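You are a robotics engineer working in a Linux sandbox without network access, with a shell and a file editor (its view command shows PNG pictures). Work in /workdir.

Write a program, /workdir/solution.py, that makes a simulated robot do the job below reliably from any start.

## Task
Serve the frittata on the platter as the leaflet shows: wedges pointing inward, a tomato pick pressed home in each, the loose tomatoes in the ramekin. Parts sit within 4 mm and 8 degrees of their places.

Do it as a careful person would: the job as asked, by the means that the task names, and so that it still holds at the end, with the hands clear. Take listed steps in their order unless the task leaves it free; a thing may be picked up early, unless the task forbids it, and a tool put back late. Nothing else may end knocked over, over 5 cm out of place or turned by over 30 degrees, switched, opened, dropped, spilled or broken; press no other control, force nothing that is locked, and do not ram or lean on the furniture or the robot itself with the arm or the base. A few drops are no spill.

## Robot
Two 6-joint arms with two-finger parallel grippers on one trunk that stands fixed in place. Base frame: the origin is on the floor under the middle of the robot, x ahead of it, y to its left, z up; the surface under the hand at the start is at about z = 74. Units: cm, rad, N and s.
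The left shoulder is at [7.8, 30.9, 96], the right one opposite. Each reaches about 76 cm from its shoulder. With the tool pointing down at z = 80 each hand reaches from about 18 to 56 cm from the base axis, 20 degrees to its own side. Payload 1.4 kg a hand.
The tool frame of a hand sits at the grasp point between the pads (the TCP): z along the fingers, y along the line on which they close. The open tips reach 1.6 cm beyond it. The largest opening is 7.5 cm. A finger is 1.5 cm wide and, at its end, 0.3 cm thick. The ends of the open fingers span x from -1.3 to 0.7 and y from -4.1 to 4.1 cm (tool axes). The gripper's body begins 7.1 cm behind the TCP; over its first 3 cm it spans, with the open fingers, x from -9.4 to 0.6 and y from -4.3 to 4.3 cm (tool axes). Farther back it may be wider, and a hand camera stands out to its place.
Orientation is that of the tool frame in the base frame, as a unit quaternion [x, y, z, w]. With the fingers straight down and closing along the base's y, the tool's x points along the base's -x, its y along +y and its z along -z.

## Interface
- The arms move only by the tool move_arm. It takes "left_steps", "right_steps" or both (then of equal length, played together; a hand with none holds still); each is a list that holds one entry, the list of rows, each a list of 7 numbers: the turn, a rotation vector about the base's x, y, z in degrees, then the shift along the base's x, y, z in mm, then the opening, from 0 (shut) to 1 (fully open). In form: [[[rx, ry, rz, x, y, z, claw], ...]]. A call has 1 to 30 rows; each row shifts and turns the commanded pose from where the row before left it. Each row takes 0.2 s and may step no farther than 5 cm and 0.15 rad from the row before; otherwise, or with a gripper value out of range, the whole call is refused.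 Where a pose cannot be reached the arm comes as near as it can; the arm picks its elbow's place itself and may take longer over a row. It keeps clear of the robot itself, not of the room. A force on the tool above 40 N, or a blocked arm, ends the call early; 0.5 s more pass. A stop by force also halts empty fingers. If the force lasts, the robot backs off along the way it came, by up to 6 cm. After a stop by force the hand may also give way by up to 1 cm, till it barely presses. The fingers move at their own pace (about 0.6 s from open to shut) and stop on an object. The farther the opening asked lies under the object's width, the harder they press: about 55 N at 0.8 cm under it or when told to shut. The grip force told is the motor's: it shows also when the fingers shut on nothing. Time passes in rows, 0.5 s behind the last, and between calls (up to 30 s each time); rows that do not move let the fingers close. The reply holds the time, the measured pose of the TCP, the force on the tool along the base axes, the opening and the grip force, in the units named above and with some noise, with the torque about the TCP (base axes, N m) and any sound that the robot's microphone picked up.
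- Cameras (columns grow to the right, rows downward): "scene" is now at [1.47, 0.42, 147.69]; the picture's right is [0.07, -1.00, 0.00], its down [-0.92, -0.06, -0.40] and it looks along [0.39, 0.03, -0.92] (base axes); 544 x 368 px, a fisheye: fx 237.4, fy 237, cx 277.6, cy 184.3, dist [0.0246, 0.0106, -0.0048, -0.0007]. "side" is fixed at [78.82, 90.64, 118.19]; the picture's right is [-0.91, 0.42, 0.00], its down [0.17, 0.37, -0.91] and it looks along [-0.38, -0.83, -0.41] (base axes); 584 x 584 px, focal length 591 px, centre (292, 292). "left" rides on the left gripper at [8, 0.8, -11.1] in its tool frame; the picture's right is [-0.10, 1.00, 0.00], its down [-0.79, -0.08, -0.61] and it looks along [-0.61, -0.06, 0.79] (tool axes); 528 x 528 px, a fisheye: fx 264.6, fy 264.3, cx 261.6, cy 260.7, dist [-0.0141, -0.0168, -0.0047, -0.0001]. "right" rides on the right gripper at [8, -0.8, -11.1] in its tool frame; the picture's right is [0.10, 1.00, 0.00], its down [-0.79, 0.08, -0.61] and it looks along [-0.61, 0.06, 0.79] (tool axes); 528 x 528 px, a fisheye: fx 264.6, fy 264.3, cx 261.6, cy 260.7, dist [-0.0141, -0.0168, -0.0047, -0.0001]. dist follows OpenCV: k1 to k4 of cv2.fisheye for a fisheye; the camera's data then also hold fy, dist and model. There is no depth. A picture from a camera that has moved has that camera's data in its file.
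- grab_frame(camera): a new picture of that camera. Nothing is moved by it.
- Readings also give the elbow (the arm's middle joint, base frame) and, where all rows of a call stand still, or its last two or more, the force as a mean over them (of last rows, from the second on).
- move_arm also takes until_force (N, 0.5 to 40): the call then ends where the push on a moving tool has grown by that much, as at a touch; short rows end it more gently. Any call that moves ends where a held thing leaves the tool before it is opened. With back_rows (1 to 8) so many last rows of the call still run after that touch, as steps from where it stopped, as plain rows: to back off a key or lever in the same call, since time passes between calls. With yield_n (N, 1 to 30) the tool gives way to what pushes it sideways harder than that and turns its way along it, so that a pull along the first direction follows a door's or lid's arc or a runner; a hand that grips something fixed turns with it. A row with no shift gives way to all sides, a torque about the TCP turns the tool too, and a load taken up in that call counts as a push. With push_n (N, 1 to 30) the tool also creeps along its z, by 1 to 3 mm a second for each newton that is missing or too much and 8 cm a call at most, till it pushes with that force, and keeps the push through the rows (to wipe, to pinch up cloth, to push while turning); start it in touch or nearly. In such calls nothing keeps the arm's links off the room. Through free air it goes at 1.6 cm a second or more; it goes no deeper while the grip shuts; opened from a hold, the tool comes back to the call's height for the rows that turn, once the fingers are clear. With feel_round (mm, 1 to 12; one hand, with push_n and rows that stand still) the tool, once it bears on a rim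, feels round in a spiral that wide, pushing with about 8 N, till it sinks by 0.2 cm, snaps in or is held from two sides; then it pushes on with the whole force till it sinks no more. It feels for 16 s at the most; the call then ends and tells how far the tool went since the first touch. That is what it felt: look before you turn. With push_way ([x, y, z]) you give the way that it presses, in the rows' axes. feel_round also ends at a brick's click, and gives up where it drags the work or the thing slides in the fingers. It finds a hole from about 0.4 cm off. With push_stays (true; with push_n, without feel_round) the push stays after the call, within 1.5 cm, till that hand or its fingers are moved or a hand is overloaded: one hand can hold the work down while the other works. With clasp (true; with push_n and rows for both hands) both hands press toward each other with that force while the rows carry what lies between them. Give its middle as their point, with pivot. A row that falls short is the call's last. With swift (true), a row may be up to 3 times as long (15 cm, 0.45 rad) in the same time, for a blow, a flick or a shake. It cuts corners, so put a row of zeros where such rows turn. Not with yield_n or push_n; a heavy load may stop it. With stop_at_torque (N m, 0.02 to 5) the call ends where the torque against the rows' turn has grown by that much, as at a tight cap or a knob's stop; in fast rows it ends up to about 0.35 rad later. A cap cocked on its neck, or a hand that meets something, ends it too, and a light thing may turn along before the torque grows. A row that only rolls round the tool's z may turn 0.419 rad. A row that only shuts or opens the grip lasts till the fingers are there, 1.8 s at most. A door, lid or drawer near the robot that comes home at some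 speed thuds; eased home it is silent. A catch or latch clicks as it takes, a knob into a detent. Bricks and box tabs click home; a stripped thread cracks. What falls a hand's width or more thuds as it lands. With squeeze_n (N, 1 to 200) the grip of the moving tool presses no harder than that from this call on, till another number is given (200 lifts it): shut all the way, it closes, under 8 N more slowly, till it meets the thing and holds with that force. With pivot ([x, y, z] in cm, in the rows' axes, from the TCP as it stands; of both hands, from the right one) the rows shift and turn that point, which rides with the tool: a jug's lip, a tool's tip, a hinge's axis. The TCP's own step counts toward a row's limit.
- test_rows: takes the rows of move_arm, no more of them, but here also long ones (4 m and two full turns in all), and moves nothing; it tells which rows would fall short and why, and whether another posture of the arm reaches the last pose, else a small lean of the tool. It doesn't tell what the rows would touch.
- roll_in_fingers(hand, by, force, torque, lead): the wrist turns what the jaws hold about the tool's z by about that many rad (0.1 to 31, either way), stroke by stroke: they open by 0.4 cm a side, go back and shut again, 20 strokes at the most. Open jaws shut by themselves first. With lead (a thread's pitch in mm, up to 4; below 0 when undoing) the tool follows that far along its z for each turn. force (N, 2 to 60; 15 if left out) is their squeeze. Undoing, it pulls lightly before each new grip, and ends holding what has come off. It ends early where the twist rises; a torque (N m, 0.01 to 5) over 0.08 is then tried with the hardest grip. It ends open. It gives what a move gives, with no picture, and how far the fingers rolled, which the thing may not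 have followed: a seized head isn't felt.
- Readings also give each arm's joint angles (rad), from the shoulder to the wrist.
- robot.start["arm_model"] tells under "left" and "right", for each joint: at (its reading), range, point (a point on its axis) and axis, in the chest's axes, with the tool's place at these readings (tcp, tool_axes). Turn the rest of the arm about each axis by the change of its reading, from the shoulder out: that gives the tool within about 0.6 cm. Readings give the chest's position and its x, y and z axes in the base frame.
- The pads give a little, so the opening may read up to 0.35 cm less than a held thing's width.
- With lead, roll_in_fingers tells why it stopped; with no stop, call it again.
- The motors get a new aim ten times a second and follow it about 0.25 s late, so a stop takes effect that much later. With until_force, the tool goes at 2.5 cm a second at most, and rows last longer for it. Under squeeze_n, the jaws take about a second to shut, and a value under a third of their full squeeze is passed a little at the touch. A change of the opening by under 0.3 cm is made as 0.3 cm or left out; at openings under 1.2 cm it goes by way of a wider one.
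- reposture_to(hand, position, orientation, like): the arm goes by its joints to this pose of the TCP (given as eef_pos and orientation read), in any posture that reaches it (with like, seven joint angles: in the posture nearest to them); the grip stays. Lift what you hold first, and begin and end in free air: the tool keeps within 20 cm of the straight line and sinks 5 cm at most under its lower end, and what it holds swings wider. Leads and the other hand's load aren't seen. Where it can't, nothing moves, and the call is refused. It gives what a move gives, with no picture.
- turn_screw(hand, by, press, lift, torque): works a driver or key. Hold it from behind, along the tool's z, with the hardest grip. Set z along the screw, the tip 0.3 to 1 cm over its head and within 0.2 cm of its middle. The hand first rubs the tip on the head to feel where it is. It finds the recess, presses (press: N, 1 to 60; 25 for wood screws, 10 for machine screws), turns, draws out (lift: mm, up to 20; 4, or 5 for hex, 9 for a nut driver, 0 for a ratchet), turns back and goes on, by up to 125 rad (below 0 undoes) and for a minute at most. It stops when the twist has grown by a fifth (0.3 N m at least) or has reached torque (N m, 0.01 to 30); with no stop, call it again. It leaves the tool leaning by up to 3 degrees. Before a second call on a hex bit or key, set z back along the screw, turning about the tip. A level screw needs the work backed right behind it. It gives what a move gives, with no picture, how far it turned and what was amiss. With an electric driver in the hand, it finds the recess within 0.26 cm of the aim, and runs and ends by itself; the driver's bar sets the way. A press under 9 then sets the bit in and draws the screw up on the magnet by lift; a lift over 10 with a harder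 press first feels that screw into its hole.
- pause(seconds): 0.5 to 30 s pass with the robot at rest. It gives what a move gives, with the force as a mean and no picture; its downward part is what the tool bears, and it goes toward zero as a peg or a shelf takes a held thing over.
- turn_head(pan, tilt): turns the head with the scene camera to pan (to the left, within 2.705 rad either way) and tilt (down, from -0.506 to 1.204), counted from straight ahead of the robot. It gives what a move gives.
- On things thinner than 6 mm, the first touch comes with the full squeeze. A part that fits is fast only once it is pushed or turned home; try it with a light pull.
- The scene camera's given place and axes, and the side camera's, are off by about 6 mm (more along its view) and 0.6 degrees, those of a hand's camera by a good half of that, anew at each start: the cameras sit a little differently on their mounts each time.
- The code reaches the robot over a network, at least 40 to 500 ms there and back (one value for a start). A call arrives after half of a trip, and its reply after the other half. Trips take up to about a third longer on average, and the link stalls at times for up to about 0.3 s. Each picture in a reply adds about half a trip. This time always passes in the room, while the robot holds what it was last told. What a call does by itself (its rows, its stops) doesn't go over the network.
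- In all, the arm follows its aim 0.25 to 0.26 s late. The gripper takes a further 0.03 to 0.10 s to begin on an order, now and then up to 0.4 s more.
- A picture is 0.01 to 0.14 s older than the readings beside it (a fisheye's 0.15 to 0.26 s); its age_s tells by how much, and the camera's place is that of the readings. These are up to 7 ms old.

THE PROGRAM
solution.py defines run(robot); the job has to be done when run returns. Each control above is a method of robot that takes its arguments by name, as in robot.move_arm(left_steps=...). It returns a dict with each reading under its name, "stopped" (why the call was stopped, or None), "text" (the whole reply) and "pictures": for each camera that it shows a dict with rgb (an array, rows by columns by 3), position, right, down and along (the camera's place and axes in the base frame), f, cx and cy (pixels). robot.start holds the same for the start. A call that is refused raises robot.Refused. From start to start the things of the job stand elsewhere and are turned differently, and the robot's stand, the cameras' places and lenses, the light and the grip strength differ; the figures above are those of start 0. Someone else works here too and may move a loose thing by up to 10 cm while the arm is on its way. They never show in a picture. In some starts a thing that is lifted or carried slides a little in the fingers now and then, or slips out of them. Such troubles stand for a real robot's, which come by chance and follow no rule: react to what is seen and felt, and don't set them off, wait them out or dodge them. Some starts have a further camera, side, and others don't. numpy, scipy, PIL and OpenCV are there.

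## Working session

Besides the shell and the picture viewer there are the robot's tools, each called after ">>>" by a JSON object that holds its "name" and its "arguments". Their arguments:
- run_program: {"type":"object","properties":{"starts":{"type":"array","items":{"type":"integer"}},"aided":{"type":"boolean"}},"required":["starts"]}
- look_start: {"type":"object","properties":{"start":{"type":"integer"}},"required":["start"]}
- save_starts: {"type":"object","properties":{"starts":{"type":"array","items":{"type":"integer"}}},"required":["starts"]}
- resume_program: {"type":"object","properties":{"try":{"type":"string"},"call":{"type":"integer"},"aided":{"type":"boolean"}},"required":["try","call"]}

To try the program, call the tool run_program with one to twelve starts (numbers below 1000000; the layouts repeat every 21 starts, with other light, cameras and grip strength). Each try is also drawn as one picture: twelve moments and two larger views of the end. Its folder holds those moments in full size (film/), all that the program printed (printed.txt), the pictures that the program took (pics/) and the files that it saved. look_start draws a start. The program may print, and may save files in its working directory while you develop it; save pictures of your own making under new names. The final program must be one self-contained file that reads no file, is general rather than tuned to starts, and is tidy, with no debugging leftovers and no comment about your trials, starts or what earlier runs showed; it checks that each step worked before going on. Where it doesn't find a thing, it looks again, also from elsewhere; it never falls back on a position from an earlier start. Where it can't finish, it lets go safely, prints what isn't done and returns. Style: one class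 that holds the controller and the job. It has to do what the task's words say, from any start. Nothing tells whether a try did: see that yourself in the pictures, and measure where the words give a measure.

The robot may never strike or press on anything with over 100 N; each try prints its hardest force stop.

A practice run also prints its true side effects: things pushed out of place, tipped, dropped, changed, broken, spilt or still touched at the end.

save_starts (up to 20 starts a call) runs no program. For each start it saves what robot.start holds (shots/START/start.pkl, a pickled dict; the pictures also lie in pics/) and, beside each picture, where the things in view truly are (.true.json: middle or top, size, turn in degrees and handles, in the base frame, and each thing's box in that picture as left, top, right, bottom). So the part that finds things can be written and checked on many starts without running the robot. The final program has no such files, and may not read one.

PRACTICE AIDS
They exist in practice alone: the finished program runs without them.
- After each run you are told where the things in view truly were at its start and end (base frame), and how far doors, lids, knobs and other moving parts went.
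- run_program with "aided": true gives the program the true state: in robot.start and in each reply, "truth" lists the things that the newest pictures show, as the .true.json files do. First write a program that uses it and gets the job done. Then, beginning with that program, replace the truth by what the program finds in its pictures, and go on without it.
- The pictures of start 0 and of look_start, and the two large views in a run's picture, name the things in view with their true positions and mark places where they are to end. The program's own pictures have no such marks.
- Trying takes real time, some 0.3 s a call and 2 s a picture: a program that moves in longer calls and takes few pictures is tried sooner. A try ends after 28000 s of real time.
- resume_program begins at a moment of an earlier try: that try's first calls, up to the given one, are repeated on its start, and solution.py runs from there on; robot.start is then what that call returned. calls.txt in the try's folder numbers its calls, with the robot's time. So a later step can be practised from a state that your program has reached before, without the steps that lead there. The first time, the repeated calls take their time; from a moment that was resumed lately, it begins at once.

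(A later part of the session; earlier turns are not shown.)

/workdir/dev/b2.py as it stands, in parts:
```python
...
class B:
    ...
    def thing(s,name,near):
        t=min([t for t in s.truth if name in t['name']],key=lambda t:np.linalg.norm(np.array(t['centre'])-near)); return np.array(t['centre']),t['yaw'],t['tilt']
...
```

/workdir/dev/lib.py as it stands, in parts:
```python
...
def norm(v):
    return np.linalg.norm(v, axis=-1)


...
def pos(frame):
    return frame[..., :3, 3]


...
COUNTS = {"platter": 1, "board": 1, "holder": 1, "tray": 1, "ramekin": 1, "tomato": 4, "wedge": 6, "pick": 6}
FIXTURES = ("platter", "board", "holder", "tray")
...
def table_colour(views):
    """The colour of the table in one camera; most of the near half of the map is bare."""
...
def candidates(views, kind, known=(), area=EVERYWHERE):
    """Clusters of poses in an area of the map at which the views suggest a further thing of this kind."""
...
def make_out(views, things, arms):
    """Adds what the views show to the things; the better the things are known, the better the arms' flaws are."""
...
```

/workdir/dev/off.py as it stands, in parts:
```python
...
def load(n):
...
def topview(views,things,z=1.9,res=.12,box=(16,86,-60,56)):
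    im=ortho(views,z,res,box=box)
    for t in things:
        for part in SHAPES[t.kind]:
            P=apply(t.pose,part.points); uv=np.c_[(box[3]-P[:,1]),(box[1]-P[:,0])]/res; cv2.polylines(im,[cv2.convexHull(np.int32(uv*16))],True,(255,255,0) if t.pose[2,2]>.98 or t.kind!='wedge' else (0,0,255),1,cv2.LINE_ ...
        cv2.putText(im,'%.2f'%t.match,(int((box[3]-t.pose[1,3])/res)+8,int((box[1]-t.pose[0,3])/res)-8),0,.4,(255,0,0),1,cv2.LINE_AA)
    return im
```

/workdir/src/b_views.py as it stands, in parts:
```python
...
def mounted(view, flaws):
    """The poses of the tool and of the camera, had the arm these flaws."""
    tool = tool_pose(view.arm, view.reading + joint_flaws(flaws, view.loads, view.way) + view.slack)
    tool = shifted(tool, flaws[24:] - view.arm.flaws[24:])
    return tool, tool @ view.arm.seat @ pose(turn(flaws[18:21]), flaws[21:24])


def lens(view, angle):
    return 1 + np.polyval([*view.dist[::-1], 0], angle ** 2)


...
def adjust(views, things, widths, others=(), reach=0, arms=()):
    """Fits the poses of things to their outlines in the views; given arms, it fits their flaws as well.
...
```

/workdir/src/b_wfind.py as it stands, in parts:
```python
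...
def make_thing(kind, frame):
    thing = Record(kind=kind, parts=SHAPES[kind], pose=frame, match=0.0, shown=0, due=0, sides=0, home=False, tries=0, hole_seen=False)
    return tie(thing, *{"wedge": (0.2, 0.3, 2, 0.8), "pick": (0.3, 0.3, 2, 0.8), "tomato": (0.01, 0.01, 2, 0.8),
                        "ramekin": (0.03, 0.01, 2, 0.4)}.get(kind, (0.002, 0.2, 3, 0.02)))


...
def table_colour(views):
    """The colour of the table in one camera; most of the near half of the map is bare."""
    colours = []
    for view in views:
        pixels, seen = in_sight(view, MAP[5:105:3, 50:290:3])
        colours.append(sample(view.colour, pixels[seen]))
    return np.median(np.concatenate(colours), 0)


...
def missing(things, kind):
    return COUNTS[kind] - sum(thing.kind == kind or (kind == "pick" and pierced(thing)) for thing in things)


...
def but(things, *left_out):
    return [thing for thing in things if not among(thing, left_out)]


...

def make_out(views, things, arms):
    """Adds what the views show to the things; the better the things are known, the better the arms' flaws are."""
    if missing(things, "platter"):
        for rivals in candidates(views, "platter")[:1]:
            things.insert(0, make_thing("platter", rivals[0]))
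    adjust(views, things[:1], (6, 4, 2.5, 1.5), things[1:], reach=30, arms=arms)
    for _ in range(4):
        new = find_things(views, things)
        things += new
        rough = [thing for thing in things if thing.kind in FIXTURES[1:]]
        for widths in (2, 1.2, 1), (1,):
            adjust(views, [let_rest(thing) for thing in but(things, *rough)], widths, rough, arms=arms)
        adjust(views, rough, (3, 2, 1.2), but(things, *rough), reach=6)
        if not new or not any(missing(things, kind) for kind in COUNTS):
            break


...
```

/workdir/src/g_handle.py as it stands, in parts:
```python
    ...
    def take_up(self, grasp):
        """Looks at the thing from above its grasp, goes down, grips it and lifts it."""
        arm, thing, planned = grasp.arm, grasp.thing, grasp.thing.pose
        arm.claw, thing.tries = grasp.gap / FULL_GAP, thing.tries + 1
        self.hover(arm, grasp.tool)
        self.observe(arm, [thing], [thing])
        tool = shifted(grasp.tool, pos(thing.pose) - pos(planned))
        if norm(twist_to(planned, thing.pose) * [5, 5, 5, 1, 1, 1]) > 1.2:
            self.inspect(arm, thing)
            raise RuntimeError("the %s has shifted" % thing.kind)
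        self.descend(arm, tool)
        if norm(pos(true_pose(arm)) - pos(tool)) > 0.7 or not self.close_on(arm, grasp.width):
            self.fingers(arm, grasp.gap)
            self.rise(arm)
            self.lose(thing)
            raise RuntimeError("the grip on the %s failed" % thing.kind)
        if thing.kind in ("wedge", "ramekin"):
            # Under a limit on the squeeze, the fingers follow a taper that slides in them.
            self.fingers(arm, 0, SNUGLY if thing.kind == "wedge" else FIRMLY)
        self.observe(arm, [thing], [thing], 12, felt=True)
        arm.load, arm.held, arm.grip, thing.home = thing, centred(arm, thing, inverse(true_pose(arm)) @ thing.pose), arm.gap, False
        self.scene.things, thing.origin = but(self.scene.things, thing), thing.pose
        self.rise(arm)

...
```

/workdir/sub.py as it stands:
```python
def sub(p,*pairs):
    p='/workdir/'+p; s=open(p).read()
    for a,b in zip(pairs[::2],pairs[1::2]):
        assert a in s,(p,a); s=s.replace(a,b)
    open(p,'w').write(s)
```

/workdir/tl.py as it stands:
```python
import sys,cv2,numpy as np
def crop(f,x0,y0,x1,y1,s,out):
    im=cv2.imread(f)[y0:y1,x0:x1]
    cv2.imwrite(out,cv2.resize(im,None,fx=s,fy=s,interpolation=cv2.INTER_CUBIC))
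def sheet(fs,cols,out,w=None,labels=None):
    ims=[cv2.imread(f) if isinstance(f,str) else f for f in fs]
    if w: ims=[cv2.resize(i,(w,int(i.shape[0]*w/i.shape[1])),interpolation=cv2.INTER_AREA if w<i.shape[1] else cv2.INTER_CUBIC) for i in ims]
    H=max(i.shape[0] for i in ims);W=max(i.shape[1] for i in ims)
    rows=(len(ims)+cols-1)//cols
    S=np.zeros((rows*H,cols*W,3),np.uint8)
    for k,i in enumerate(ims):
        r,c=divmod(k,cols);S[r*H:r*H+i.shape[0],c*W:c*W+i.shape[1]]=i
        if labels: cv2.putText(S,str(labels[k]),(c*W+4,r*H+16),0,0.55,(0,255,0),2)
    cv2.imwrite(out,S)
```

```bash
cd /workdir; cat dev/off.py; cat mk.sh lg.sh rs.sh; ls dev | tr '\n' ' '; sleep 200; tail -n 5 /tmp/bash_jobs.1000/8e1d64eda849/stdout; tail -n 2 /tmp/a.txt
```

```text
import sys,glob,pickle,json,time,copy; sys.path.insert(0,'/workdir'); sys.path.insert(0,'/workdir/dev')
from lib import *
from tl import sheet
np.set_printoptions(precision=2,suppress=True,linewidth=200)
def load(n):
    f=sorted(glob.glob(f'/workdir/runs/01[2-5]_start{n}/log.pkl'))[-1]; D=pickle.load(open(f,'rb'))
    arms=[read_arm(D['start'],h) for h in HANDS]; views=[]; truth=[]
    for d in D['log']:
        for a,st in zip(arms,d['arms']): vars(a).update({k:st[k] for k in('seat','reading','way','gap')})
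        i=HANDS.index(d['hand']); views.append(make_view(d['pic'],arms[i],arms[1-i])); truth+=d.get('truth') or []
    for f in glob.glob(f'/workdir/shots/{n}/pics/*.true.json'): truth+=json.load(open(f))['things']
    T=[]
    for t in truth:
        if not any(norm(np.array(t['centre'])-u['centre'])<1 and t['name']==u['name'] for u in T): T.append(t)
    return D,arms,views,T
def gam(rgb): return (255*(np.clip(rgb[...,::-1],0,255)/255.)**.75).astype(np.uint8)
def ortho(views,z=0,res=.15,med=True,box=(16,90,-64,70)):
    P=np.stack(np.meshgrid(np.arange(box[1],box[0],-res),np.arange(box[3],box[2],-res),[TABLE+z],indexing='ij'),-1)[:,:,0]; S=0;W=1e-9
    for v in views:
        px,seen=in_sight(v,P); d=P-pos(v.eye); w=(seen*(-d[...,2]/norm(d)**3*1e3)**2)[...,None]; S=S+w*sample(v.rgb,px); W=W+w
    return gam(S/W)
def draw(v,things=(),sight=(),k=2,mask=True):
    im=cv2.resize(gam(v.rgb),None,fx=k,fy=k,interpolation=cv2.INTER_CUBIC)
    if mask:
        m=cv2.resize((v.depth<1e3).astype(np.uint8),im.shape[1::-1],interpolation=0); im[cv2.morphologyEx(m,cv2.MORPH_GRADIENT,np.ones((2,2)))>0]=(255,0,255)
    for part,T in parts_of(things):
        P,_=outline(part,apply(inverse(T),pos(v.eye))); cv2.polylines(im,[np.int32((project(v,apply(T,P)).clip(-2000,2000)*k-.5)*16)],True,(255,255,0),1,cv2.LINE_AA,4)
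    for *_,s in sight:
        if s.view is v:
            for g,st,e in zip(s.pixels,s.strength,misses(s)[0]): cv2.circle(im,tuple(np.int32((g*k-.5)*16)),20,(0,255,0) if st>.08 and abs(e)<1.2 else (0,0,255),-1,cv2.LINE_AA,4)
    return im

def topview(views,things,z=1.9,res=.12,box=(16,86,-60,56)):
    im=ortho(views,z,res,box=box)
    for t in things:
        for part in SHAPES[t.kind]:
            P=apply(t.pose,part.points); uv=np.c_[(box[3]-P[:,1]),(box[1]-P[:,0])]/res; cv2.polylines(im,[cv2.convexHull(np.int32(uv*16))],True,(255,255,0) if t.pose[2,2]>.98 or t.kind!='wedge' else (0,0,255),1,cv2.LINE_AA,4)
        cv2.putText(im,'%.2f'%t.match,(int((box[3]-t.pose[1,3])/res)+8,int((box[1]-t.pose[0,3])/res)-8),0,.4,(255,0,0),1,cv2.LINE_AA)
    return im
#!/bin/bash
# mk.sh [wrapper]: builds lib.py (no run) and solution.py
cd /workdir; cat src/[a-y]_*.py > dev/lib.py
if [ -n "$1" ]; then cat dev/lib.py dev/wrap_$1.py > solution.py; else cat dev/lib.py src/z_run.py > solution.py; fi
python -c "import ast;ast.parse(open('solution.py').read())"; wc -l solution.py
#!/bin/bash
# lg.sh RUN [from call] [to call] [width]
f=$(ls -d /workdir/runs/$1*/dbg.txt | tail -1)
sed 's/slack \[[^]]*\]//; s/  */ /g; s/\[ /[/g; s/ \]/]/g' $f | awk -v a=${2:-0} -v b=${3:-99999} '{ if (match($0,/^\[[0-9]+/)) n=substr($0,2,RLENGTH-1)+0; if (n>=a && n<=b) print }' | cut -c1-${4:-330}
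#!/bin/bash
# rs.sh RUN CALL [steps] [fails] [script]
cd /workdir; f=$(ls -d runs/$1*/ck/$(printf %04d $2).pkl); echo "{\"resume\":\"/workdir/$f\",\"steps\":${3:-200},\"fails\":${4:-2},\"script\":\"$5\"}" > dev/cfg.json; cat dev/cfg.json; ./mk.sh dev
M0.pkl __pycache__ a1.py b1.py b2.py base0.py c1.pkl c1.py c2.py c3.py c4.py c5.pkl c5.py c6.py c7.py cal_005_start0.pkl cal_005_start2.pkl cfg.json ckv.py f1.py f2.py f3.py fg.py fl0.pkl fl1.pkl fl10.pkl fl2.pkl fl3.pkl fl4.pkl fl5.pkl fl6.pkl fl7.pkl fl8.pkl fl9.pkl fls.py fo.py fo2.py g1.py g2.py g3.py g4.py g5.py geo.py h0.npy h1.npy h1.py h10.npy h11.npy h12.npy h13.npy h14.npy h15.npy h16.npy h17.npy h18.npy h19.npy h2.npy h3.npy h4.npy h5.npy h6.npy h7.npy h8.npy h9.npy kin.py leaf1.npy leaf2.npy lib.py lib_old.py m1.pkl m1.py m2.py mp.py o1.py o2.py o3.py o4.py o5.py o6.py occ28.npy occ9.npy off.py p1.py p10.py p11.py p12.py p2.py p3.py p4.py p5.py p6.py p7.py p8.py p9.py pr.py r1.py r2.py r3.py rnd.py s1.py s10.py s2.py s3.py s4.py s40.py s41.py s42.py s43.py s44.py s45.py s46.py s5.py s6.py s7.py s8.py s9.py sv.py sy2.py sym.py t1.py t2.py t3.py t4.py t5.py t6.py t7.py t8.py t9.py truecam.py vis0.py vis1.py w0.pkl w1.pkl w10.pkl w11.pkl w12.pkl w13.pkl w14.pkl w15.pkl w16.pkl w17.pkl w18.pkl w19.pkl w2.pkl w3.pkl w4.pkl w5.pkl w6.pkl w7.pkl w8.pkl w9.pkl wrap_dev.py wrap_survey.py wt.py 11 steps 25 asides 5 rows 4258 102s {'SHOVE [69. 45. 75.] 2.4': 1, 'SEEK wedge [71. 45. 75.]': 1, 'TAKE r pick [ 49. -19.  75.] w 0.1 cost 6.9': 1, 'PRINT the frittata is served': 1}
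13 steps 24 asides 5 rows 4100 99s {'TAKE r pick [ 49. -35.  75.] w 2.3 cost 6.4': 1, 'TAKE r pick [ 49. -17.  75.] w 0.1 cost 6.7': 1, 'TAKE r pick [ 79. -30.  75.] w 0.1 cost 9.8': 1, 'PRINT the frittata is served': 1}
15 steps 25 asides 6 rows 4102 73s {'TAKE l wedge [59. 45. 76.] w 3.6 cost 6.2': 1, 'SHOVE [71. 38. 76.] 4.1': 1, 'SEEK wedge [70. 36. 76.]': 1, 'TAKE r pick [ 69. -38.  75.] w 2.3 cost 8.0': 1, 'PRINT not in place: pick (1 of 6)': 1}
17 steps 25 asides 6 rows 4333 66s {'TAKE l wedge [65. 24. 77.] w 5.0 cost 6.5': 1, 'PRINT the frittata is served': 1}
19 steps 23 asides 4 rows 4096 46s {'PRINT the frittata is served': 1}
16 steps 26 asides 6 rows 4824 75s {'SEEK wedge [31. 52. 75.]': 1, 'SEEK wedge [31. 52. 76.]': 1, 'SHOVE [68. 26. 76.] 3.0': 1, 'SEEK wedge [67. 25. 77.]': 1, 'PRINT the frittata is served': 1}
18 steps 22 asides 3 rows 4009 71s {'PRINT the frittata is served': 1}
```

```bash
cd /workdir/dev; cat > reg.py <<'E'
from off import *
for n in map(int,sys.argv[1:]):
    t0=time.time(); D,arms,views,T=load(n)
    for a in arms: a.table=table_colour([v for v in views if v.arm is a])
    things=[]; make_out(views,things,arms)
    c=Counter(t.kind for t in things)
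    errs=[]
    P=things[0]; tp=[u for u in T if 'platter' in u['name']][0]; off=pos(P.pose)-tp['centre']; off[2]=0
    for t in things:
        m=[u for u in T if u['name'].split()[-1]==t.kind]
        if m and t.kind in ('wedge','tomato','pick'):
            e=min(norm((np.array(u['centre'])-pos(t.pose)+off)[:2]) for u in m)
            if e>.7: errs.append((t.kind,pos(t.pose).round(0).tolist(),round(e,1),round(t.match,2)))
    print(n,len(views),{k:COUNTS[k]-c[k] for k in COUNTS if c[k]!=COUNTS[k]},errs,'min match %.2f'%min(t.match for t in things if t.kind not in FIXTURES),'%.0fs'%(time.time()-t0),flush=True)
E
(python reg.py 0 2 4 6 8 10 12 14 16 18 > /tmp/r0.txt 2>&1 &) ; python reg.py 1 3 5 7 9 11 13 15 17 19 > /tmp/r1.txt 2>&1; sleep 20; cat /tmp/r0.txt /tmp/r1.txt
```

```text
Still running in the background as job /tmp/bash_jobs.1000/8834b511e49e (pid 11883).
```

```bash
sleep 120; cat /tmp/r0.txt /tmp/r1.txt
```

```text
0 22 {} [('pick', [52.0, -42.0, 75.0], np.float64(7.1), np.float64(0.75)), ('pick', [67.0, -40.0, 75.0], np.float64(11.7), np.float64(0.89))] min match 0.75 65s
2 22 {} [('pick', [25.0, -32.0, 75.0], np.float64(15.6), np.float64(0.84)), ('pick', [51.0, -49.0, 75.0], np.float64(9.5), np.float64(0.68))] min match 0.68 35s
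4 22 {} [('pick', [23.0, -24.0, 75.0], np.float64(18.9), np.float64(0.84)), ('pick', [45.0, -30.0, 76.0], np.float64(10.8), np.float64(0.84))] min match 0.73 70s
6 22 {} [('pick', [39.0, -42.0, 75.0], np.float64(12.4), np.float64(0.71)), ('pick', [78.0, -29.0, 75.0], np.float64(12.6), np.float64(0.58))] min match 0.58 65s
8 22 {} [('pick', [27.0, -16.0, 75.0], np.float64(11.6), np.float64(0.8))] min match 0.77 62s
10 22 {} [('pick', [52.0, -16.0, 75.0], np.float64(7.1), np.float64(0.86)), ('pick', [30.0, -11.0, 75.0], np.float64(20.9), np.float64(0.85))] min match 0.71 103s
12 22 {} [('pick', [34.0, -46.0, 75.0], np.float64(13.6), np.float64(0.81)), ('pick', [68.0, -28.0, 75.0], np.float64(21.0), np.float64(0.91))] min match 0.77 35s
14 22 {} [('pick', [47.0, -46.0, 76.0], np.float64(7.5), np.float64(0.75)), ('pick', [78.0, -35.0, 75.0], np.float64(14.4), np.float64(0.71))] min match 0.71 37s
16 22 {} [('pick', [30.0, -27.0, 75.0], np.float64(14.9), np.float64(0.85)), ('pick', [41.0, -24.0, 75.0], np.float64(17.6), np.float64(0.86))] min match 0.71 35s
18 22 {} [('pick', [48.0, -30.0, 75.0], np.float64(10.5), np.float64(0.89)), ('pick', [27.0, -27.0, 75.0], np.float64(26.4), np.float64(0.86))] min match 0.73 34s
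1 22 {} [('pick', [30.0, -35.0, 75.0], np.float64(9.6), np.float64(0.91)), ('pick', [64.0, -41.0, 75.0], np.float64(20.1), np.float64(0.84))] min match 0.75 36s
3 22 {} [('pick', [36.0, -45.0, 75.0], np.float64(12.9), np.float64(0.81)), ('pick', [28.0, -38.0, 75.0], np.float64(14.3), np.float64(0.87))] min match 0.75 71s
5 22 {} [('pick', [66.0, -23.0, 75.0], np.float64(16.1), np.float64(0.87))] min match 0.78 63s
7 22 {} [('pick', [43.0, -43.0, 75.0], np.float64(8.1), np.float64(0.75)), ('pick', [51.0, -42.0, 75.0], np.float64(15.0), np.float64(0.87))] min match 0.75 66s
9 22 {} [('pick', [68.0, -33.0, 75.0], np.float64(8.4), np.float64(0.88)), ('pick', [27.0, -13.0, 75.0], np.float64(9.8), np.float64(0.89))] min match 0.72 65s
11 22 {} [('pick', [49.0, -28.0, 75.0], np.float64(6.7), np.float64(0.81)), ('pick', [55.0, -39.0, 75.0], np.float64(8.9), np.float64(0.86))] min match 0.81 34s
13 22 {} [('pick', [49.0, -35.0, 75.0], np.float64(9.3), np.float64(0.83)), ('pick', [35.0, -7.0, 75.0], np.float64(16.9), np.float64(0.87))] min match 0.66 76s
15 22 {'pick': 1} [('pick', [29.0, -13.0, 75.0], np.float64(16.0), np.float64(0.9))] min match 0.73 75s
17 22 {} [('pick', [53.0, -45.0, 75.0], np.float64(12.8), np.float64(0.77)), ('pick', [29.0, -10.0, 75.0], np.float64(14.2), np.float64(0.91))] min match 0.77 63s
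Traceback (most recent call last):
  File "/workdir/dev/reg.py", line 14, in <module>
    print(n,len(views),{k:COUNTS[k]-c[k] for k in COUNTS if c[k]!=COUNTS[k]},errs,'min match %.2f'%min(t.match for t in things if t.kind not in FIXTURES),'%.0fs'%(time.time()-t0),flush=True)
                                                                                                   ~~~^^^^^^^^^^^^^^^^^^^^^^^^^^^^^^^^^^^^^^^^^^^^^^^^^^^
ValueError: min() iterable argument is empty
```

```bash
cd /workdir/dev; ls -d ../runs/01[2-5]_start19; cat > reg2.py <<'E'
from off import *
n=int(sys.argv[1])
D,arms,views,T=load(n)
for a in arms: a.table=table_colour([v for v in views if v.arm is a]); print(a.table)
print([ (u['name'],u['centre']) for u in T if 'platter' in u['name']])
cl=candidates(views,'platter'); print([pos(c[0]) for c in cl[:5]])
things=[]; make_out(views,things,arms)
print([(t.kind,pos(t.pose),round(t.match,2)) for t in things]); print([a.flaws*1e3 for a in arms])
cv2.imwrite('/workdir/v/a.png',topview(views,things,1.0,.15))
E
python reg2.py 19
```

```text
../runs/014_start19
[0.45 0.22 4.43]
[0.43 0.19 4.45]
[('serving platter', [56.5, 6.0, 74.8])]
[array([ 31.6, -54. ,  74. ]), array([56.8,  7.2, 74. ]), array([ 77.2, -54.8,  74. ]), array([ 47.6, -53.2,  74. ]), array([ 39.2, -53.2,  74. ])]
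[('platter', array([ 33.57, -56.44,  74.  ]), np.float64(0.16))]
[array([  -4.83,   -4.5 ,   -3.48,  -16.61,  -51.17,   27.03,    0.  ,    0.85,   -0.17,    5.93,   -4.56,    6.99,   -1.92,   -0.  ,    0.01,   -0.01,    0.06,   -0.01,    1.87,   -1.88,   -1.98,
       -105.51,   43.05,   64.42,   53.04, 1208.07, -120.43]), array([   2.92,   -5.32,   -4.74,   -1.33,    8.4 ,   64.45,    0.  ,    0.91,   -0.19,    5.84,   -2.49,    6.99,   -1.98,    0.  ,   -0.05,    0.08,    0.03,   -0.02,    0.7 ,   -2.15,   -3.07,
       -193.05, -143.36,  208.67,    3.89,   25.39, -209.58])]
```

View /workdir/v/a.png

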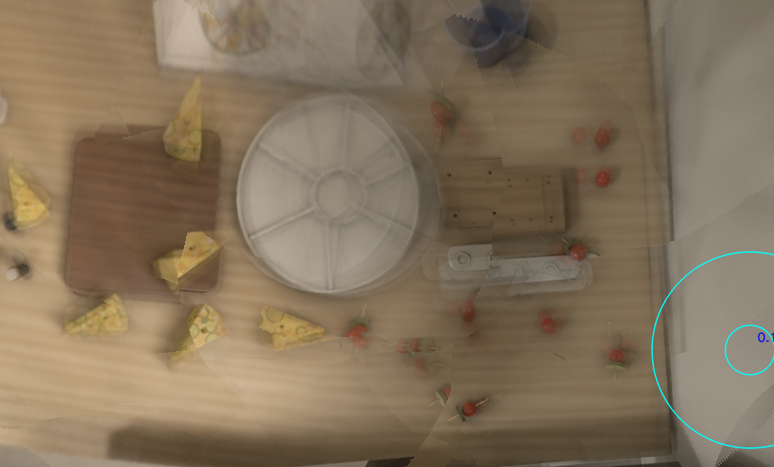

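```bash
cd /workdir; python - <<'E'
from sub import sub
sub('src/b_wfind.py','''def make_out(views, things, arms):
    """Adds what the views show to the things; the better the things are known, the better the arms' flaws are."""
    if missing(things, "platter"):
        for rivals in candidates(views, "platter")[:1]:
            things.insert(0, make_thing("platter", rivals[0]))
    adjust(views, things[:1], (6, 4, 2.5, 1.5), things[1:], reach=30, arms=arms)
    for _ in range(4):
''','''def find_platter(views, things, arms):
    """Fits the platter and the arms' flaws to the views, where it was or else where they suggest; tells whether it is there."""
    known = [thing for thing in things if thing.kind == "platter"]
    for platter in known or [make_thing("platter", rivals[0]) for rivals in candidates(views, "platter")[:6]]:
        adjust(views, [platter], (6, 4, 2.5, 1.5), but(things, platter), reach=30, arms=arms)
        print('   PLATTER', pos(platter.pose), platter.match, platter.shown, platter.sides)
        if known or (platter.match > 0.45 and platter.sides > 3):
            things[:] = [platter, *but(things, platter)]
            return True
        for arm in arms:
            arm.flaws = arm.flaw_mean
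        remount(views)
    return False


def make_out(views, things, arms):
    """Adds what the views show to the things; the better the things are known, the better the arms' flaws are."""
    for _ in range(4 if find_platter(views, things, arms) else 0):
''')
sub('src/b_views.py','''def lens(view, angle):''','''def remount(views):
    """Forgets what a fit has told of the hands' own places in these views."""
    for view in views:
        view.slack = np.zeros(6)
        view.tool, view.eye = mounted(view, view.arm.flaws)


def lens(view, angle):''')
sub('src/f_look.py','''            for view in views:
                view.slack = np.zeros(6)
                view.tool, view.eye = mounted(view, view.arm.flaws)
            pick =''','''            remount(views)
            pick =''')
E
./mk.sh dev; cd dev; cat > reg3.py <<'E'
from off import *
for n in map(int,sys.argv[1:]):
    t0=time.time(); D,arms,views,T=load(n)
    for a in arms: a.table=table_colour([v for v in views if v.arm is a])
    things=[]; print(n); find_platter(views,things,arms)
E
(python reg3.py 0 2 4 6 8 10 12 14 16 18 > /tmp/r0.txt 2>&1 &) ; python reg3.py 1 3 5 7 9 11 13 15 17 19 > /tmp/r1.txt 2>&1; sleep 10; cat /tmp/r0.txt /tmp/r1.txt | tr '\n' ' ' | sed 's/ \([0-9]*\)    PLATTER/\n\1 P/g'
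```

```text
2383 solution.py
0    PLATTER [56.48  0.75 74.  ] 0.8541966426858513 1781 19
2 P [56.25 -8.83 74.  ] 0.8893740902474527 1833 20
4 P [56.58 -8.34 74.  ] 0.8275012321340561 1679 19
6 P [56.8  -3.82 74.  ] 0.8057448880233691 1655 19
8 P [56.57  1.35 74.  ] 0.8670605612998523 1761 20
10 P [56.84  0.81 74.  ] 0.8142506142506143 1657 18
12 P [56.4  -4.12 74.  ] 0.8992874109263658 1893 20
14 P [56.44 -3.73 74.  ] 0.8977927063339731 1871 20
16 P [56.36 -3.7  74.  ] 0.8754160722776986 1841 20
18 P [56.59  1.41 74.  ] 0.8973852984706463 1819 19
1 P [56.54 -3.84 74.  ] 0.8653846153846154 1800 20
3 P [56.43 -9.03 74.  ] 0.8576388888888888 1729 20
5 P [56.38  1.32 74.  ] 0.8912621359223301 1836 20
7 P [56.65  2.39 74.  ] 0.8410757946210269 1720 20
9 P [57.55  2.53 74.  ] 0.814043583535109 1681 19
11 P [56.46  6.22 74.  ] 0.8653266331658291 1722 20
13 P [56.35  1.04 74.  ] 0.8350961538461539 1737 19
15 P [56.32  1.16 74.  ] 0.8984263233190272 1884 19
17 P [56.36  0.84 74.  ] 0.8734655335221907 1850 19
19 P [ 33.74 -56.48  74.  ] 0.14040114613180515 98
0 P [56.41  6.74 74.  ] 0.7990913679959616 1583 19 
```

```bash
cd /workdir; python - <<'E'
from sub import sub
sub('src/b_wfind.py',"""        print('   PLATTER', pos(platter.pose), platter.match, platter.shown, platter.sides)
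""","")
sub('src/g_handle.py',"""            # Under a limit on the squeeze, the fingers follow a taper that slides in them.
""","""            # Under a limit on the squeeze, the fingers keep up the grip even if the thing shifts in them.
""")
E
echo '{"steps":70,"fails":10}' > dev/cfg.json; ./mk.sh dev
nohup bash -c 'for i in $(seq 40); do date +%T; top -b -n1 | head -12 | tail -6 | cut -c1-100; ls -d /workdir/runs/043*; sleep 180; done' > /tmp/mon.txt 2>&1 &
```

```text
2382 solution.py
```

>>> {"name": "run_program", "arguments": {"starts": [14,16,6,9], "aided": true}}

```text
start 14: the program ran to its end; ended at 2347 s after 985 calls; force stops 0; side effects: none; picture: runs/043_start14/film.png
truly, at the start (base frame, cm): serving platter middle [56.5, -4.0, 74.8], turned -90.0 degrees; salad ramekin middle [65.9, -27.2, 75.7], turned -92.0 degrees; salad tomato middle [58.6, -40.3, 75.2], turned 179.0 degrees; salad tomato middle [25.7, -38.7, 75.2], turned 178.0 degrees; salad tomato middle [27.9, -25.3, 75.2], turned -99.0 degrees; salad tomato middle [36.7, -18.5, 75.2], turned 8.0 degrees; frittata wedge middle [38.8, 37.8, 75.4], turned 21.0 degrees; frittata wedge middle [50.4, 37.0, 76.5], turned 105.0 degrees; frittata wedge middle [39.4, 19.0, 75.7], turned -73.0 degrees; frittata wedge middle [61.0, 43.3, 75.3], turned -97.0 degrees; frittata wedge middle [52.6, 26.0, 76.5], turned 27.0 degrees; frittata wedge middle [68.5, 14.2, 75.7], turned -149.0 degrees; tomato pick middle [43.6, -29.5, 75.8], turned 71.0 degrees; tomato pick middle [56.0, -46.6, 75.2], turned -156.0 degrees; tomato pick middle [40.0, -41.9, 75.2], turned -81.0 degrees; tomato pick middle [63.7, -36.4, 75.2], turned -172.0 degrees
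truly, at the end (base frame, cm): serving platter middle [42.9, -3.1, 74.8], turned -89.0 degrees; salad ramekin middle [42.8, -3.1, 76.5], turned -23.0 degrees; salad tomato middle [42.1, -1.6, 76.4], turned -30.0 degrees; salad tomato middle [40.6, -3.5, 76.4], turned -103.0 degrees; salad tomato middle [43.8, -3.4, 76.4], turned -52.0 degrees; salad tomato middle [42.3, -5.3, 76.4], turned 39.0 degrees; frittata wedge middle [50.6, 1.4, 76.1], turned 32.0 degrees; frittata wedge middle [43.1, -11.9, 76.1], turned -89.0 degrees; frittata wedge middle [42.7, 6.3, 76.1], turned 91.0 degrees; frittata wedge middle [35.1, -7.7, 76.1], turned -149.0 degrees; frittata wedge middle [50.7, -7.4, 76.1], turned -29.0 degrees; frittata wedge middle [35.1, 1.4, 76.1], turned 151.0 degrees; tomato pick middle [51.8, 2.1, 79.1], turned -101.0 degrees; tomato pick middle [33.9, 2.1, 79.1], turned -78.0 degrees; tomato pick middle [42.7, 7.7, 79.1], turned -94.0 degrees; tomato pick middle [63.7, -36.4, 75.2], turned -172.0 degrees
trying again: stopped in row 9 (left hand): the held thing left the tool; the commanded pose is now the measured one
trying again: the wedge has shifted
trying again: the pick has shifted
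trying again: the pick has shifted
trying again: the pick has shifted
trying again: the pick has shifted
trying again: the pick has shifted
trying again: the pick has shifted
trying again: the pick has shifted
trying again: the pick has shifted
trying again: the pick has shifted
not in place: pick (2 of 6)
calls 985 [1, 4, 6] 4 real 2190

start 16: the program ran to its end; ended at 2706 s after 1174 calls; force stops 0; side effects: none; picture: runs/043_start16/film.png
truly, at the start (base frame, cm): serving platter middle [56.5, -4.0, 74.8], turned -90.0 degrees; salad ramekin middle [67.7, -25.4, 75.7], turned -174.0 degrees; salad tomato middle [65.4, -33.3, 75.2], turned -99.0 degrees; salad tomato middle [73.8, -33.8, 75.2], turned 43.0 degrees; salad tomato middle [46.8, -28.2, 75.8], turned 82.0 degrees; salad tomato middle [33.9, -33.6, 75.2], turned 12.0 degrees; frittata wedge middle [54.3, 39.8, 75.4], turned -151.0 degrees; frittata wedge middle [38.3, 25.4, 75.3], turned 95.0 degrees; frittata wedge middle [33.8, 9.2, 75.3], turned -1.0 degrees; frittata wedge middle [68.2, 25.8, 76.5], turned -73.0 degrees; frittata wedge middle [62.1, 42.5, 75.3], turned -88.0 degrees; frittata wedge middle [63.0, 16.5, 76.5], turned -177.0 degrees; tomato pick middle [43.2, -46.2, 75.2], turned 79.0 degrees; tomato pick middle [25.7, -41.4, 75.2], turned 36.0 degrees; tomato pick middle [28.5, -12.2, 75.2], turned -48.0 degrees; tomato pick middle [53.5, -43.1, 75.2], turned 59.0 degrees
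truly, at the end (base frame, cm): serving platter middle [42.4, -4.1, 74.8], turned -97.0 degrees; salad ramekin middle [42.5, -4.1, 76.5], turned 177.0 degrees; salad tomato middle [40.6, -3.9, 76.4], turned -106.0 degrees; salad tomato middle [42.3, -6.1, 76.4], turned 91.0 degrees; salad tomato middle [43.0, -1.9, 76.4], turned 103.0 degrees; salad tomato middle [44.0, -4.3, 76.4], turned 34.0 degrees; frittata wedge middle [43.6, 4.8, 76.1], turned 85.0 degrees; frittata wedge middle [49.5, -9.5, 76.1], turned -38.0 degrees; frittata wedge middle [41.4, -13.4, 76.1], turned -98.0 degrees; frittata wedge middle [35.3, 1.5, 76.1], turned 144.0 degrees; frittata wedge middle [34.1, -7.5, 76.1], turned -156.0 degrees; frittata wedge middle [50.7, -0.7, 76.1], turned 22.0 degrees; tomato pick middle [41.2, -14.8, 79.1], turned -98.0 degrees; tomato pick middle [34.1, 2.3, 79.1], turned -94.0 degrees; tomato pick middle [32.8, -8.1, 79.1], turned -81.0 degrees; tomato pick middle [50.6, -10.4, 79.1], turned -101.0 degrees
trying again: the hand is not on the rim
trying again: the hand is not on the rim
the frittata is served
calls 1174 [1, 4, 6] 6 real 2485

start 6: the program ran to its end; ended at 2182 s after 910 calls; force stops 0; side effects: none; picture: runs/043_start6/film.png
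truly, at the start (base frame, cm): serving platter middle [56.5, -4.0, 74.8], turned -90.0 degrees; salad ramekin middle [66.6, -25.5, 75.7], turned -89.0 degrees; salad tomato middle [46.1, -49.6, 75.2], turned 153.0 degrees; salad tomato middle [44.8, -37.2, 75.8], turned -167.0 degrees; salad tomato middle [38.4, -11.1, 75.2], turned 162.0 degrees; salad tomato middle [37.4, -15.9, 75.2], turned -18.0 degrees; frittata wedge middle [45.0, 35.8, 76.5], turned 23.0 degrees; frittata wedge middle [68.3, 35.8, 76.0], turned -150.0 degrees; frittata wedge middle [47.2, 17.0, 76.5], turned 0.0 degrees; frittata wedge middle [36.0, 10.8, 75.3], turned 57.0 degrees; frittata wedge middle [58.7, 22.3, 76.5], turned -42.0 degrees; frittata wedge middle [55.1, 43.6, 75.3], turned -84.0 degrees; tomato pick middle [45.7, -31.4, 75.8], turned -65.0 degrees; tomato pick middle [29.7, -23.6, 75.2], turned 108.0 degrees; tomato pick middle [67.3, -36.3, 75.2], turned 94.0 degrees; tomato pick middle [34.2, -30.3, 75.2], turned 156.0 degrees
truly, at the end (base frame, cm): serving platter middle [43.0, -3.0, 74.8], turned -89.0 degrees; salad ramekin middle [43.0, -2.9, 76.5], turned -15.0 degrees; salad tomato middle [42.9, -1.5, 76.4], turned -20.0 degrees; salad tomato middle [45.0, -2.9, 76.4], turned -109.0 degrees; salad tomato middle [43.3, -4.6, 76.4], turned 139.0 degrees; salad tomato middle [41.0, -3.5, 76.4], turned 12.0 degrees; frittata wedge middle [50.8, 1.7, 76.1], turned 29.0 degrees; frittata wedge middle [42.9, 6.2, 76.1], turned 90.0 degrees; frittata wedge middle [50.9, -7.3, 76.1], turned -30.0 degrees; frittata wedge middle [35.1, 1.4, 76.1], turned 151.0 degrees; frittata wedge middle [43.2, -12.0, 76.1], turned -88.0 degrees; frittata wedge middle [35.3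, -7.5, 76.1], turned -149.0 degrees; tomato pick middle [43.3, -13.4, 79.1], turned -133.0 degrees; tomato pick middle [52.1, 2.4, 79.1], turned -98.0 degrees; tomato pick middle [52.1, -8.0, 79.1], turned -168.0 degrees; tomato pick middle [33.9, 2.0, 79.1], turned -88.0 degrees
trying again: the wedge is not where it was
trying again: the wedge cannot be set down as it is held
trying again: the wedge cannot be set down as it is held
trying again: the pick has shifted
trying again: the pick has shifted
trying again: the grip on the pick failed
trying again: no pick can be reached
trying again: no pick can be reached
trying again: no pick can be reached
trying again: no pick can be reached
trying again: no pick can be reached
not in place: pick (1 of 6)
calls 910 [1, 4, 6] 5 real 2017

start 9: the program ran to its end; ended at 4081 s after 1597 calls; force stops 0; side effects: none; picture: runs/043_start9/film.png
truly, at the start (base frame, cm): serving platter middle [57.6, 2.3, 74.8], turned -90.0 degrees; salad ramekin middle [66.0, -19.8, 75.7], turned -97.0 degrees; salad tomato middle [37.9, -25.2, 75.2], turned 88.0 degrees; salad tomato middle [57.6, -42.0, 75.2], turned -28.0 degrees; salad tomato middle [39.4, -7.8, 75.2], turned 35.0 degrees; salad tomato middle [24.1, -28.0, 75.2], turned -171.0 degrees; frittata wedge middle [34.9, 17.6, 75.3], turned -108.0 degrees; frittata wedge middle [41.8, 33.2, 76.5], turned -146.0 degrees; frittata wedge middle [34.6, 1.8, 75.3], turned -101.0 degrees; frittata wedge middle [53.2, 47.4, 76.3], turned 18.0 degrees; frittata wedge middle [61.8, 30.2, 76.5], turned -20.0 degrees; frittata wedge middle [65.3, 40.0, 76.7], turned 25.0 degrees; tomato pick middle [36.4, -16.3, 75.2], turned -137.0 degrees;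 tomato pick middle [32.0, -31.8, 75.2], turned -177.0 degrees; tomato pick middle [41.0, -43.9, 75.2], turned -152.0 degrees; tomato pick middle [60.6, -30.6, 75.2], turned 89.0 degrees
truly, at the end (base frame, cm): serving platter middle [43.3, 1.5, 74.8], turned -89.0 degrees; salad ramekin middle [43.2, 1.6, 76.5], turned -34.0 degrees; salad tomato middle [45.0, 1.5, 76.4], turned 126.0 degrees; salad tomato middle [43.1, -0.2, 76.4], turned 70.0 degrees; salad tomato middle [43.1, 3.2, 76.4], turned 118.0 degrees; salad tomato middle [41.3, 1.5, 76.4], turned -106.0 degrees; frittata wedge middle [50.9, -2.8, 76.1], turned -31.0 degrees; frittata wedge middle [50.9, 6.1, 76.1], turned 32.0 degrees; frittata wedge middle [43.3, -7.4, 76.1], turned -90.0 degrees; frittata wedge middle [35.5, -3.0, 76.1], turned -149.0 degrees; frittata wedge middle [35.2, 5.9, 76.1], turned 152.0 degrees; frittata wedge middle [43.1, 10.4, 76.1], turned 89.0 degrees; tomato pick middle [43.1, 11.8, 79.1], turned -109.0 degrees; tomato pick middle [33.9, 6.6, 79.1], turned -70.0 degrees; tomato pick middle [43.3, -8.8, 79.1], turned -95.0 degrees; tomato pick middle [34.3, -3.7, 79.1], turned -67.0 degrees
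trying again: the wedge cannot be set down as it is held
trying again: the wedge cannot be set down as it is held
trying again: the pick has shifted
trying again: the pick is not seen in the hand
trying again: the pick is not where it was
trying again: the wedge is not where it was
trying again: the pick is not where it was
the frittata is served
calls 1597 [1, 4, 6] 6 real 4197
```

```bash
cat /tmp/mon.txt | head -60; cd /workdir; ./lg.sh 043_start14 700 985 260 | grep "TAKE\|INSPECT\|PRINT\|obs r.*pick\|SEEK" | tail -50
```

```text
08:43:39
  PID USER      PR  NI    VIRT    RES    SHR S  %CPU  %MEM     TIME+ COMMAND
    1 root      10 -10   68588  15816   9996 S   4.9   0.4   2:28.52 process_a+
  440 root      20   0   34844  17864   5556 S   4.9   0.4   4:08.82 python3.13
    2 root      20   0       0      0      0 S   0.0   0.0   0:00.01 kthreadd
    3 root      20   0       0      0      0 S   0.0   0.0   0:00.00 pool_work+
    4 root       0 -20       0      0      0 I   0.0   0.0   0:00.00 kworker/R+
ls: cannot access '/workdir/runs/043*': No such file or directory
08:46:39
  PID USER      PR  NI    VIRT    RES    SHR S  %CPU  %MEM     TIME+ COMMAND
12130 agent     20   0  635532 256728  53304 R  51.9   6.3   0:36.37 python3.13
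12138 agent     20   0  633160 254044  53592 R  51.9   6.2   0:33.73 python3.13
12148 agent     20   0  636900 258524  53692 R  51.9   6.3   0:35.11 python3.13
12154 agent     20   0  636488 257960  53520 R  51.9   6.3   0:35.70 python3.13
    1 root      10 -10   72460  18732   9996 S   0.0   0.5   2:30.05 process_a+
/workdir/runs/043_start14
/workdir/runs/043_start16
/workdir/runs/043_start6
/workdir/runs/043_start9
08:49:40
  PID USER      PR  NI    VIRT    RES    SHR S  %CPU  %MEM     TIME+ COMMAND
12169 agent     20   0    8484   5564   3312 R   4.8   0.1   0:00.01 top
    1 root      10 -10   73112  19408   9996 S   0.0   0.5   2:31.48 process_a+
    2 root      20   0       0      0      0 S   0.0   0.0   0:00.01 kthreadd
    3 root      20   0       0      0      0 S   0.0   0.0   0:00.00 pool_work+
    4 root       0 -20       0      0      0 I   0.0   0.0   0:00.00 kworker/R+
/workdir/runs/043_start14
/workdir/runs/043_start16
/workdir/runs/043_start6
/workdir/runs/043_start9
08:52:40
  PID USER      PR  NI    VIRT    RES    SHR S  %CPU  %MEM     TIME+ COMMAND
12138 agent     20   0  815868 437460  53592 R  98.1  10.7   3:50.64 python3.13
    1 root      10 -10   72980  19272   9996 S   0.0   0.5   2:33.24 process_a+
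    2 root      20   0       0      0      0 S   0.0   0.0   0:00.01 kthreadd
    3 root      20   0       0      0      0 S   0.0   0.0   0:00.00 pool_work+
    4 root       0 -20       0      0      0 I   0.0   0.0   0:00.00 kworker/R+
/workdir/runs/043_start14
/workdir/runs/043_start16
/workdir/runs/043_start6
/workdir/runs/043_start9
08:55:40
  PID USER      PR  NI    VIRT    RES    SHR S  %CPU  %MEM     TIME+ COMMAND
12130 agent     20   0  622896 247376  56404 S  24.6   6.1   1:44.27 python3.13
12135 agent     20   0   19108  15492   8784 S   4.9   0.4   0:01.62 python3.13
12138 agent     20   0  828656 454364  56688 S   4.9  11.1   6:06.98 python3.13
    1 root      10 -10   73080  19364   9996 S   0.0   0.5   2:34.57 process_a+
    2 root      20   0       0      0      0 S   0.0   0.0   0:00.01 kthreadd
/workdir/runs/043_start14
/workdir/runs/043_start16
/workdir/runs/043_start6
/workdir/runs/043_start9
08:58:40
  PID USER      PR  NI    VIRT    RES    SHR S  %CPU  %MEM     TIME+ COMMAND
  676 root      20   0       0      0      0 I   4.7   0.0   2:11.44 kdamond.0
    1 root      10 -10   72500  18800   9996 S   0.0   0.5   2:36.29 process_a+
    2 root      20   0       0      0      0 S   0.0   0.0   0:00.01 kthreadd
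    3 root      20   0       0      0      0 S   0.0   0.0   0:00.00 pool_work+
    4 root       0 -20       0      0      0 I   0.0   0.0   0:00.00 kworker/R+
/workdir/runs/043_start14
[810 1853s] INSPECT wedge d [-0. 0.09 0.16 -0.05 0.05 0.02] m0.84/302 local [0.25 -0.07 0.01] 0 platter [42.91 -2.85 74.] 1.0 elev [76, 53]
[810 1853s] TAKE right pick [46.59 -45.59 75.82] gap 4.0 cost 2.6 ybt [106. 0. -38.] at [0. 0. 0.3]
[813 1865s] obs r | pick [46.44 -45.5 75.73] -167.7 d[-0.02 1.09 0.86 -0.14 0.08 -0.09] m0.91/65 true [56.0, -46.6, 75.2] -156.0/105
[818 1874s] obs r | pick [46.44 -45.5 75.64] -162.8 d[-6.91 12.25 1.73 -0. 0. -0.09] m0.82/50 true [56.0, -46.6, 75.2] -156.0/105
[858 1974s] INSPECT wedge d [0.06 0.02 0.38 0. 0. 0.] m0.78/303 local [-0.15 0.04 -0.01] 1 platter [42.88 -2.85 74.] 0.9 elev [67, 71]
[858 1974s] TAKE right pick [63.94 -36.31 75.2] gap 4.0 cost 4.0 ybt [8. 0. 30.] at [0. -0. 0.]
[860 1990s] obs r | pick [63.94 -36.27 75.19] 92.7 d[-15.39 8.19 -3.08 -0. 0.04 -0.01] m0.93/61 true [63.7, -36.4, 75.2] -172.0/105
[864 1999s] INSPECT pick d [9.26 -12.17 0.16 -0.22 -0.07 0.] m0.98/148 local [20.29 -33.83 1.19] 113 platter [42.88 -2.85 74.] 0.9 elev [77, 55]
[864 1999s] PRINT trying again: the pick has shifted
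[864 1999s] TAKE right pick [56.2 -46.59 75.19] gap 4.0 cost 4.0 ybt [23. -8. 15.] at [-0.23 -0.07 -0.06]
[867 2018s] obs r | pick [56.25 -46.49 75.19] 63.1 d[-5.59 -0.35 -1.1 0.05 0.11 -0.01] m0.92/63 true [56.0, -46.6, 75.2] -156.0/105
[874 2032s] obs r | pick [56.37 -46.52 75.19] 87.3 d[2.47 6.55 1.54 0.12 -0.04 0.] m0.83/35 true [56.0, -46.6, 75.2] -158.0/104
[885 2060s] obs r | pick [35.12 -38.19 75.19] -171.8 d[-9.16 1.42 -1.67 0.12 -0.19 -0.06] m0.92/62 true [34.9, -38.3, 75.2] -115.0/97
[885 2060s] TAKE right pick [35.12 -38.19 75.19] gap 4.0 cost 0.1 ybt [-98. 0. 8.] at [-0. 0. 0.]
[888 2074s] obs r | pick [35.13 -38.39 75.19] 124.2 d[12.41 -10.08 1.05 0. -0.2 -0.] m0.93/59 true [34.9, -38.3, 75.2] -115.0/97
[892 2083s] INSPECT pick d [-0.36 -16.09 -3.72 -0.13 0.01 0.01] m0.93/130 local [-8.46 -35.39 1.2] 132 platter [42.88 -2.85 74.] 0.9 elev [71, 72]
[892 2083s] PRINT trying again: the pick has shifted
[892 2083s] TAKE right pick [35. -38.38 75.2] gap 4.0 cost 1.6 ybt [-97. 0. 7.] at [0. -0. 0.]
[894 2090s] obs r | pick [35.12 -38.4 75.19] 116.5 d[0.2 14.39 2.93 0.12 -0.03 -0.01] m0.97/61 true [34.9, -38.3, 75.2] -115.0/97
[898 2100s] INSPECT pick d [0.79 4.79 0.78 -0.14 0.01 0.] m0.94/130 local [-8.48 -35.41 1.19] -138 platter [42.88 -2.85 74.] 0.9 elev [72, 72]
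[898 2100s] PRINT trying again: the pick has shifted
[898 2100s] TAKE right pick [34.99 -38.4 75.19] gap 4.0 cost 3.1 ybt [-97. 0. 7.] at [0. -0. -0.]
[900 2107s] obs r | pick [35.12 -38.4 75.19] 157.7 d[1.68 17.66 2.65 0.13 -0. -0.] m0.95/60 true [34.9, -38.3, 75.2] -115.0/97
[904 2117s] INSPECT pick d [1.05 1.68 0.72 -0.12 -0.02 0.01] m0.93/130 local [-8.47 -35.43 1.2] -113 platter [42.88 -2.85 74.] 0.9 elev [71, 72]
[904 2117s] PRINT trying again: the pick has shifted
[904 2117s] TAKE right pick [35. -38.42 75.2] gap 4.0 cost 4.6 ybt [-97. 0. 7.] at [0. 0. 0.]
[906 2124s] obs r | pick [35.14 -38.4 75.19] 162.3 d[0.21 7.76 0.98 0.14 0.01 -0.01] m0.93/60 true [34.9, -38.3, 75.2] -115.0/97
[911 2133s] obs r | pick [35.24 -38.4 75.19] 164.9 d[-0.5 2.72 1.1 0.1 0. -0.] m0.94/49 true [35.1, -38.3, 75.2] -124.0/97
[952 2236s] INSPECT wedge d [-0.03 -0.05 -0.06 -0.03 -0.18 -0.01] m0.80/291 local [-0.13 -0.06 0.01] 0 platter [42.95 -2.84 74.] 0.8 elev [77, 55]
[952 2236s] TAKE right pick [63.72 -36.35 75.19] gap 4.0 cost 5.2 ybt [6. 0. 30.] at [-0. 0. -0.]
[955 2252s] obs r | pick [63.8 -36.28 75.19] 94.6 d[10.3 14.66 3.17 0.08 0.06 -0.] m0.92/61 true [63.7, -36.4, 75.2] -172.0/105
[959 2262s] INSPECT pick d [11.27 -13.35 0.91 -0.15 -0.03 -0.01] m0.96/148 local [20.21 -33.78 1.2] 121 platter [42.95 -2.84 74.] 0.8 elev [77, 55]
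[959 2262s] PRINT trying again: the pick has shifted
[959 2262s] TAKE right pick [63.66 -36.32 75.18] gap 4.0 cost 6.7 ybt [5. 0. 30.] at [0. 0. 0.]
[961 2272s] obs r | pick [63.84 -36.51 75.19] 96.5 d[8.48 13.96 3.57 0.18 -0.19 0.01] m0.92/62 true [63.7, -36.4, 75.2] -172.0/105
[965 2281s] INSPECT pick d [5.67 -11.59 -0.49 -0.18 0.2 0.] m0.93/147 local [20.22 -33.77 1.2] 125 platter [42.95 -2.84 74.] 0.8 elev [77, 55]
[965 2281s] PRINT trying again: the pick has shifted
[965 2281s] TAKE right pick [63.66 -36.31 75.19] gap 4.0 cost 8.2 ybt [5. 0. 30.] at [-0. -0. 0.]
[967 2292s] obs r | pick [63.84 -36.48 75.19] 98.4 d[11.74 13.8 4.32 0.18 -0.17 0.] m0.90/61 true [63.7, -36.4, 75.2] -172.0/105
[971 2301s] INSPECT pick d [-1.78 -12.81 -1.93 -0.2 0.19 -0.] m0.96/148 local [20.2 -33.75 1.2] 129 platter [42.95 -2.84 74.] 0.8 elev [77, 54]
[971 2301s] PRINT trying again: the pick has shifted
[971 2301s] TAKE right pick [63.64 -36.28 75.19] gap 4.0 cost 9.7 ybt [5. 0. 30.] at [0. -0. 0.]
[973 2312s] obs r | pick [63.83 -36.36 75.19] 98.4 d[7.48 15.1 3. 0.18 -0.08 0.] m0.92/61 true [63.7, -36.4, 75.2] -172.0/105
[977 2321s] INSPECT pick d [4.05 -13.79 -0.86 -0.18 0.04 0.] m0.93/146 local [20.2 -33.78 1.2] 133 platter [42.95 -2.84 74.] 0.8 elev [78, 55]
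[977 2321s] PRINT trying again: the pick has shifted
[977 2321s] TAKE right pick [63.64 -36.32 75.19] gap 4.0 cost 11.2 ybt [5. 0. 30.] at [-0. 0. -0.]
[979 2332s] obs r | pick [63.84 -36.52 75.19] 100.0 d[6.63 13.57 2.87 0.2 -0.2 0.] m0.90/62 true [63.7, -36.4, 75.2] -172.0/105
[983 2341s] INSPECT pick d [2.51 -12.74 -0.85 -0.2 0.21 -0.01] m0.98/147 local [20.2 -33.78 1.2] 137 platter [42.95 -2.84 74.] 0.8 elev [78, 54]
[983 2341s] PRINT trying again: the pick has shifted
[984 2347s] PRINT not in place: pick (2 of 6)
```

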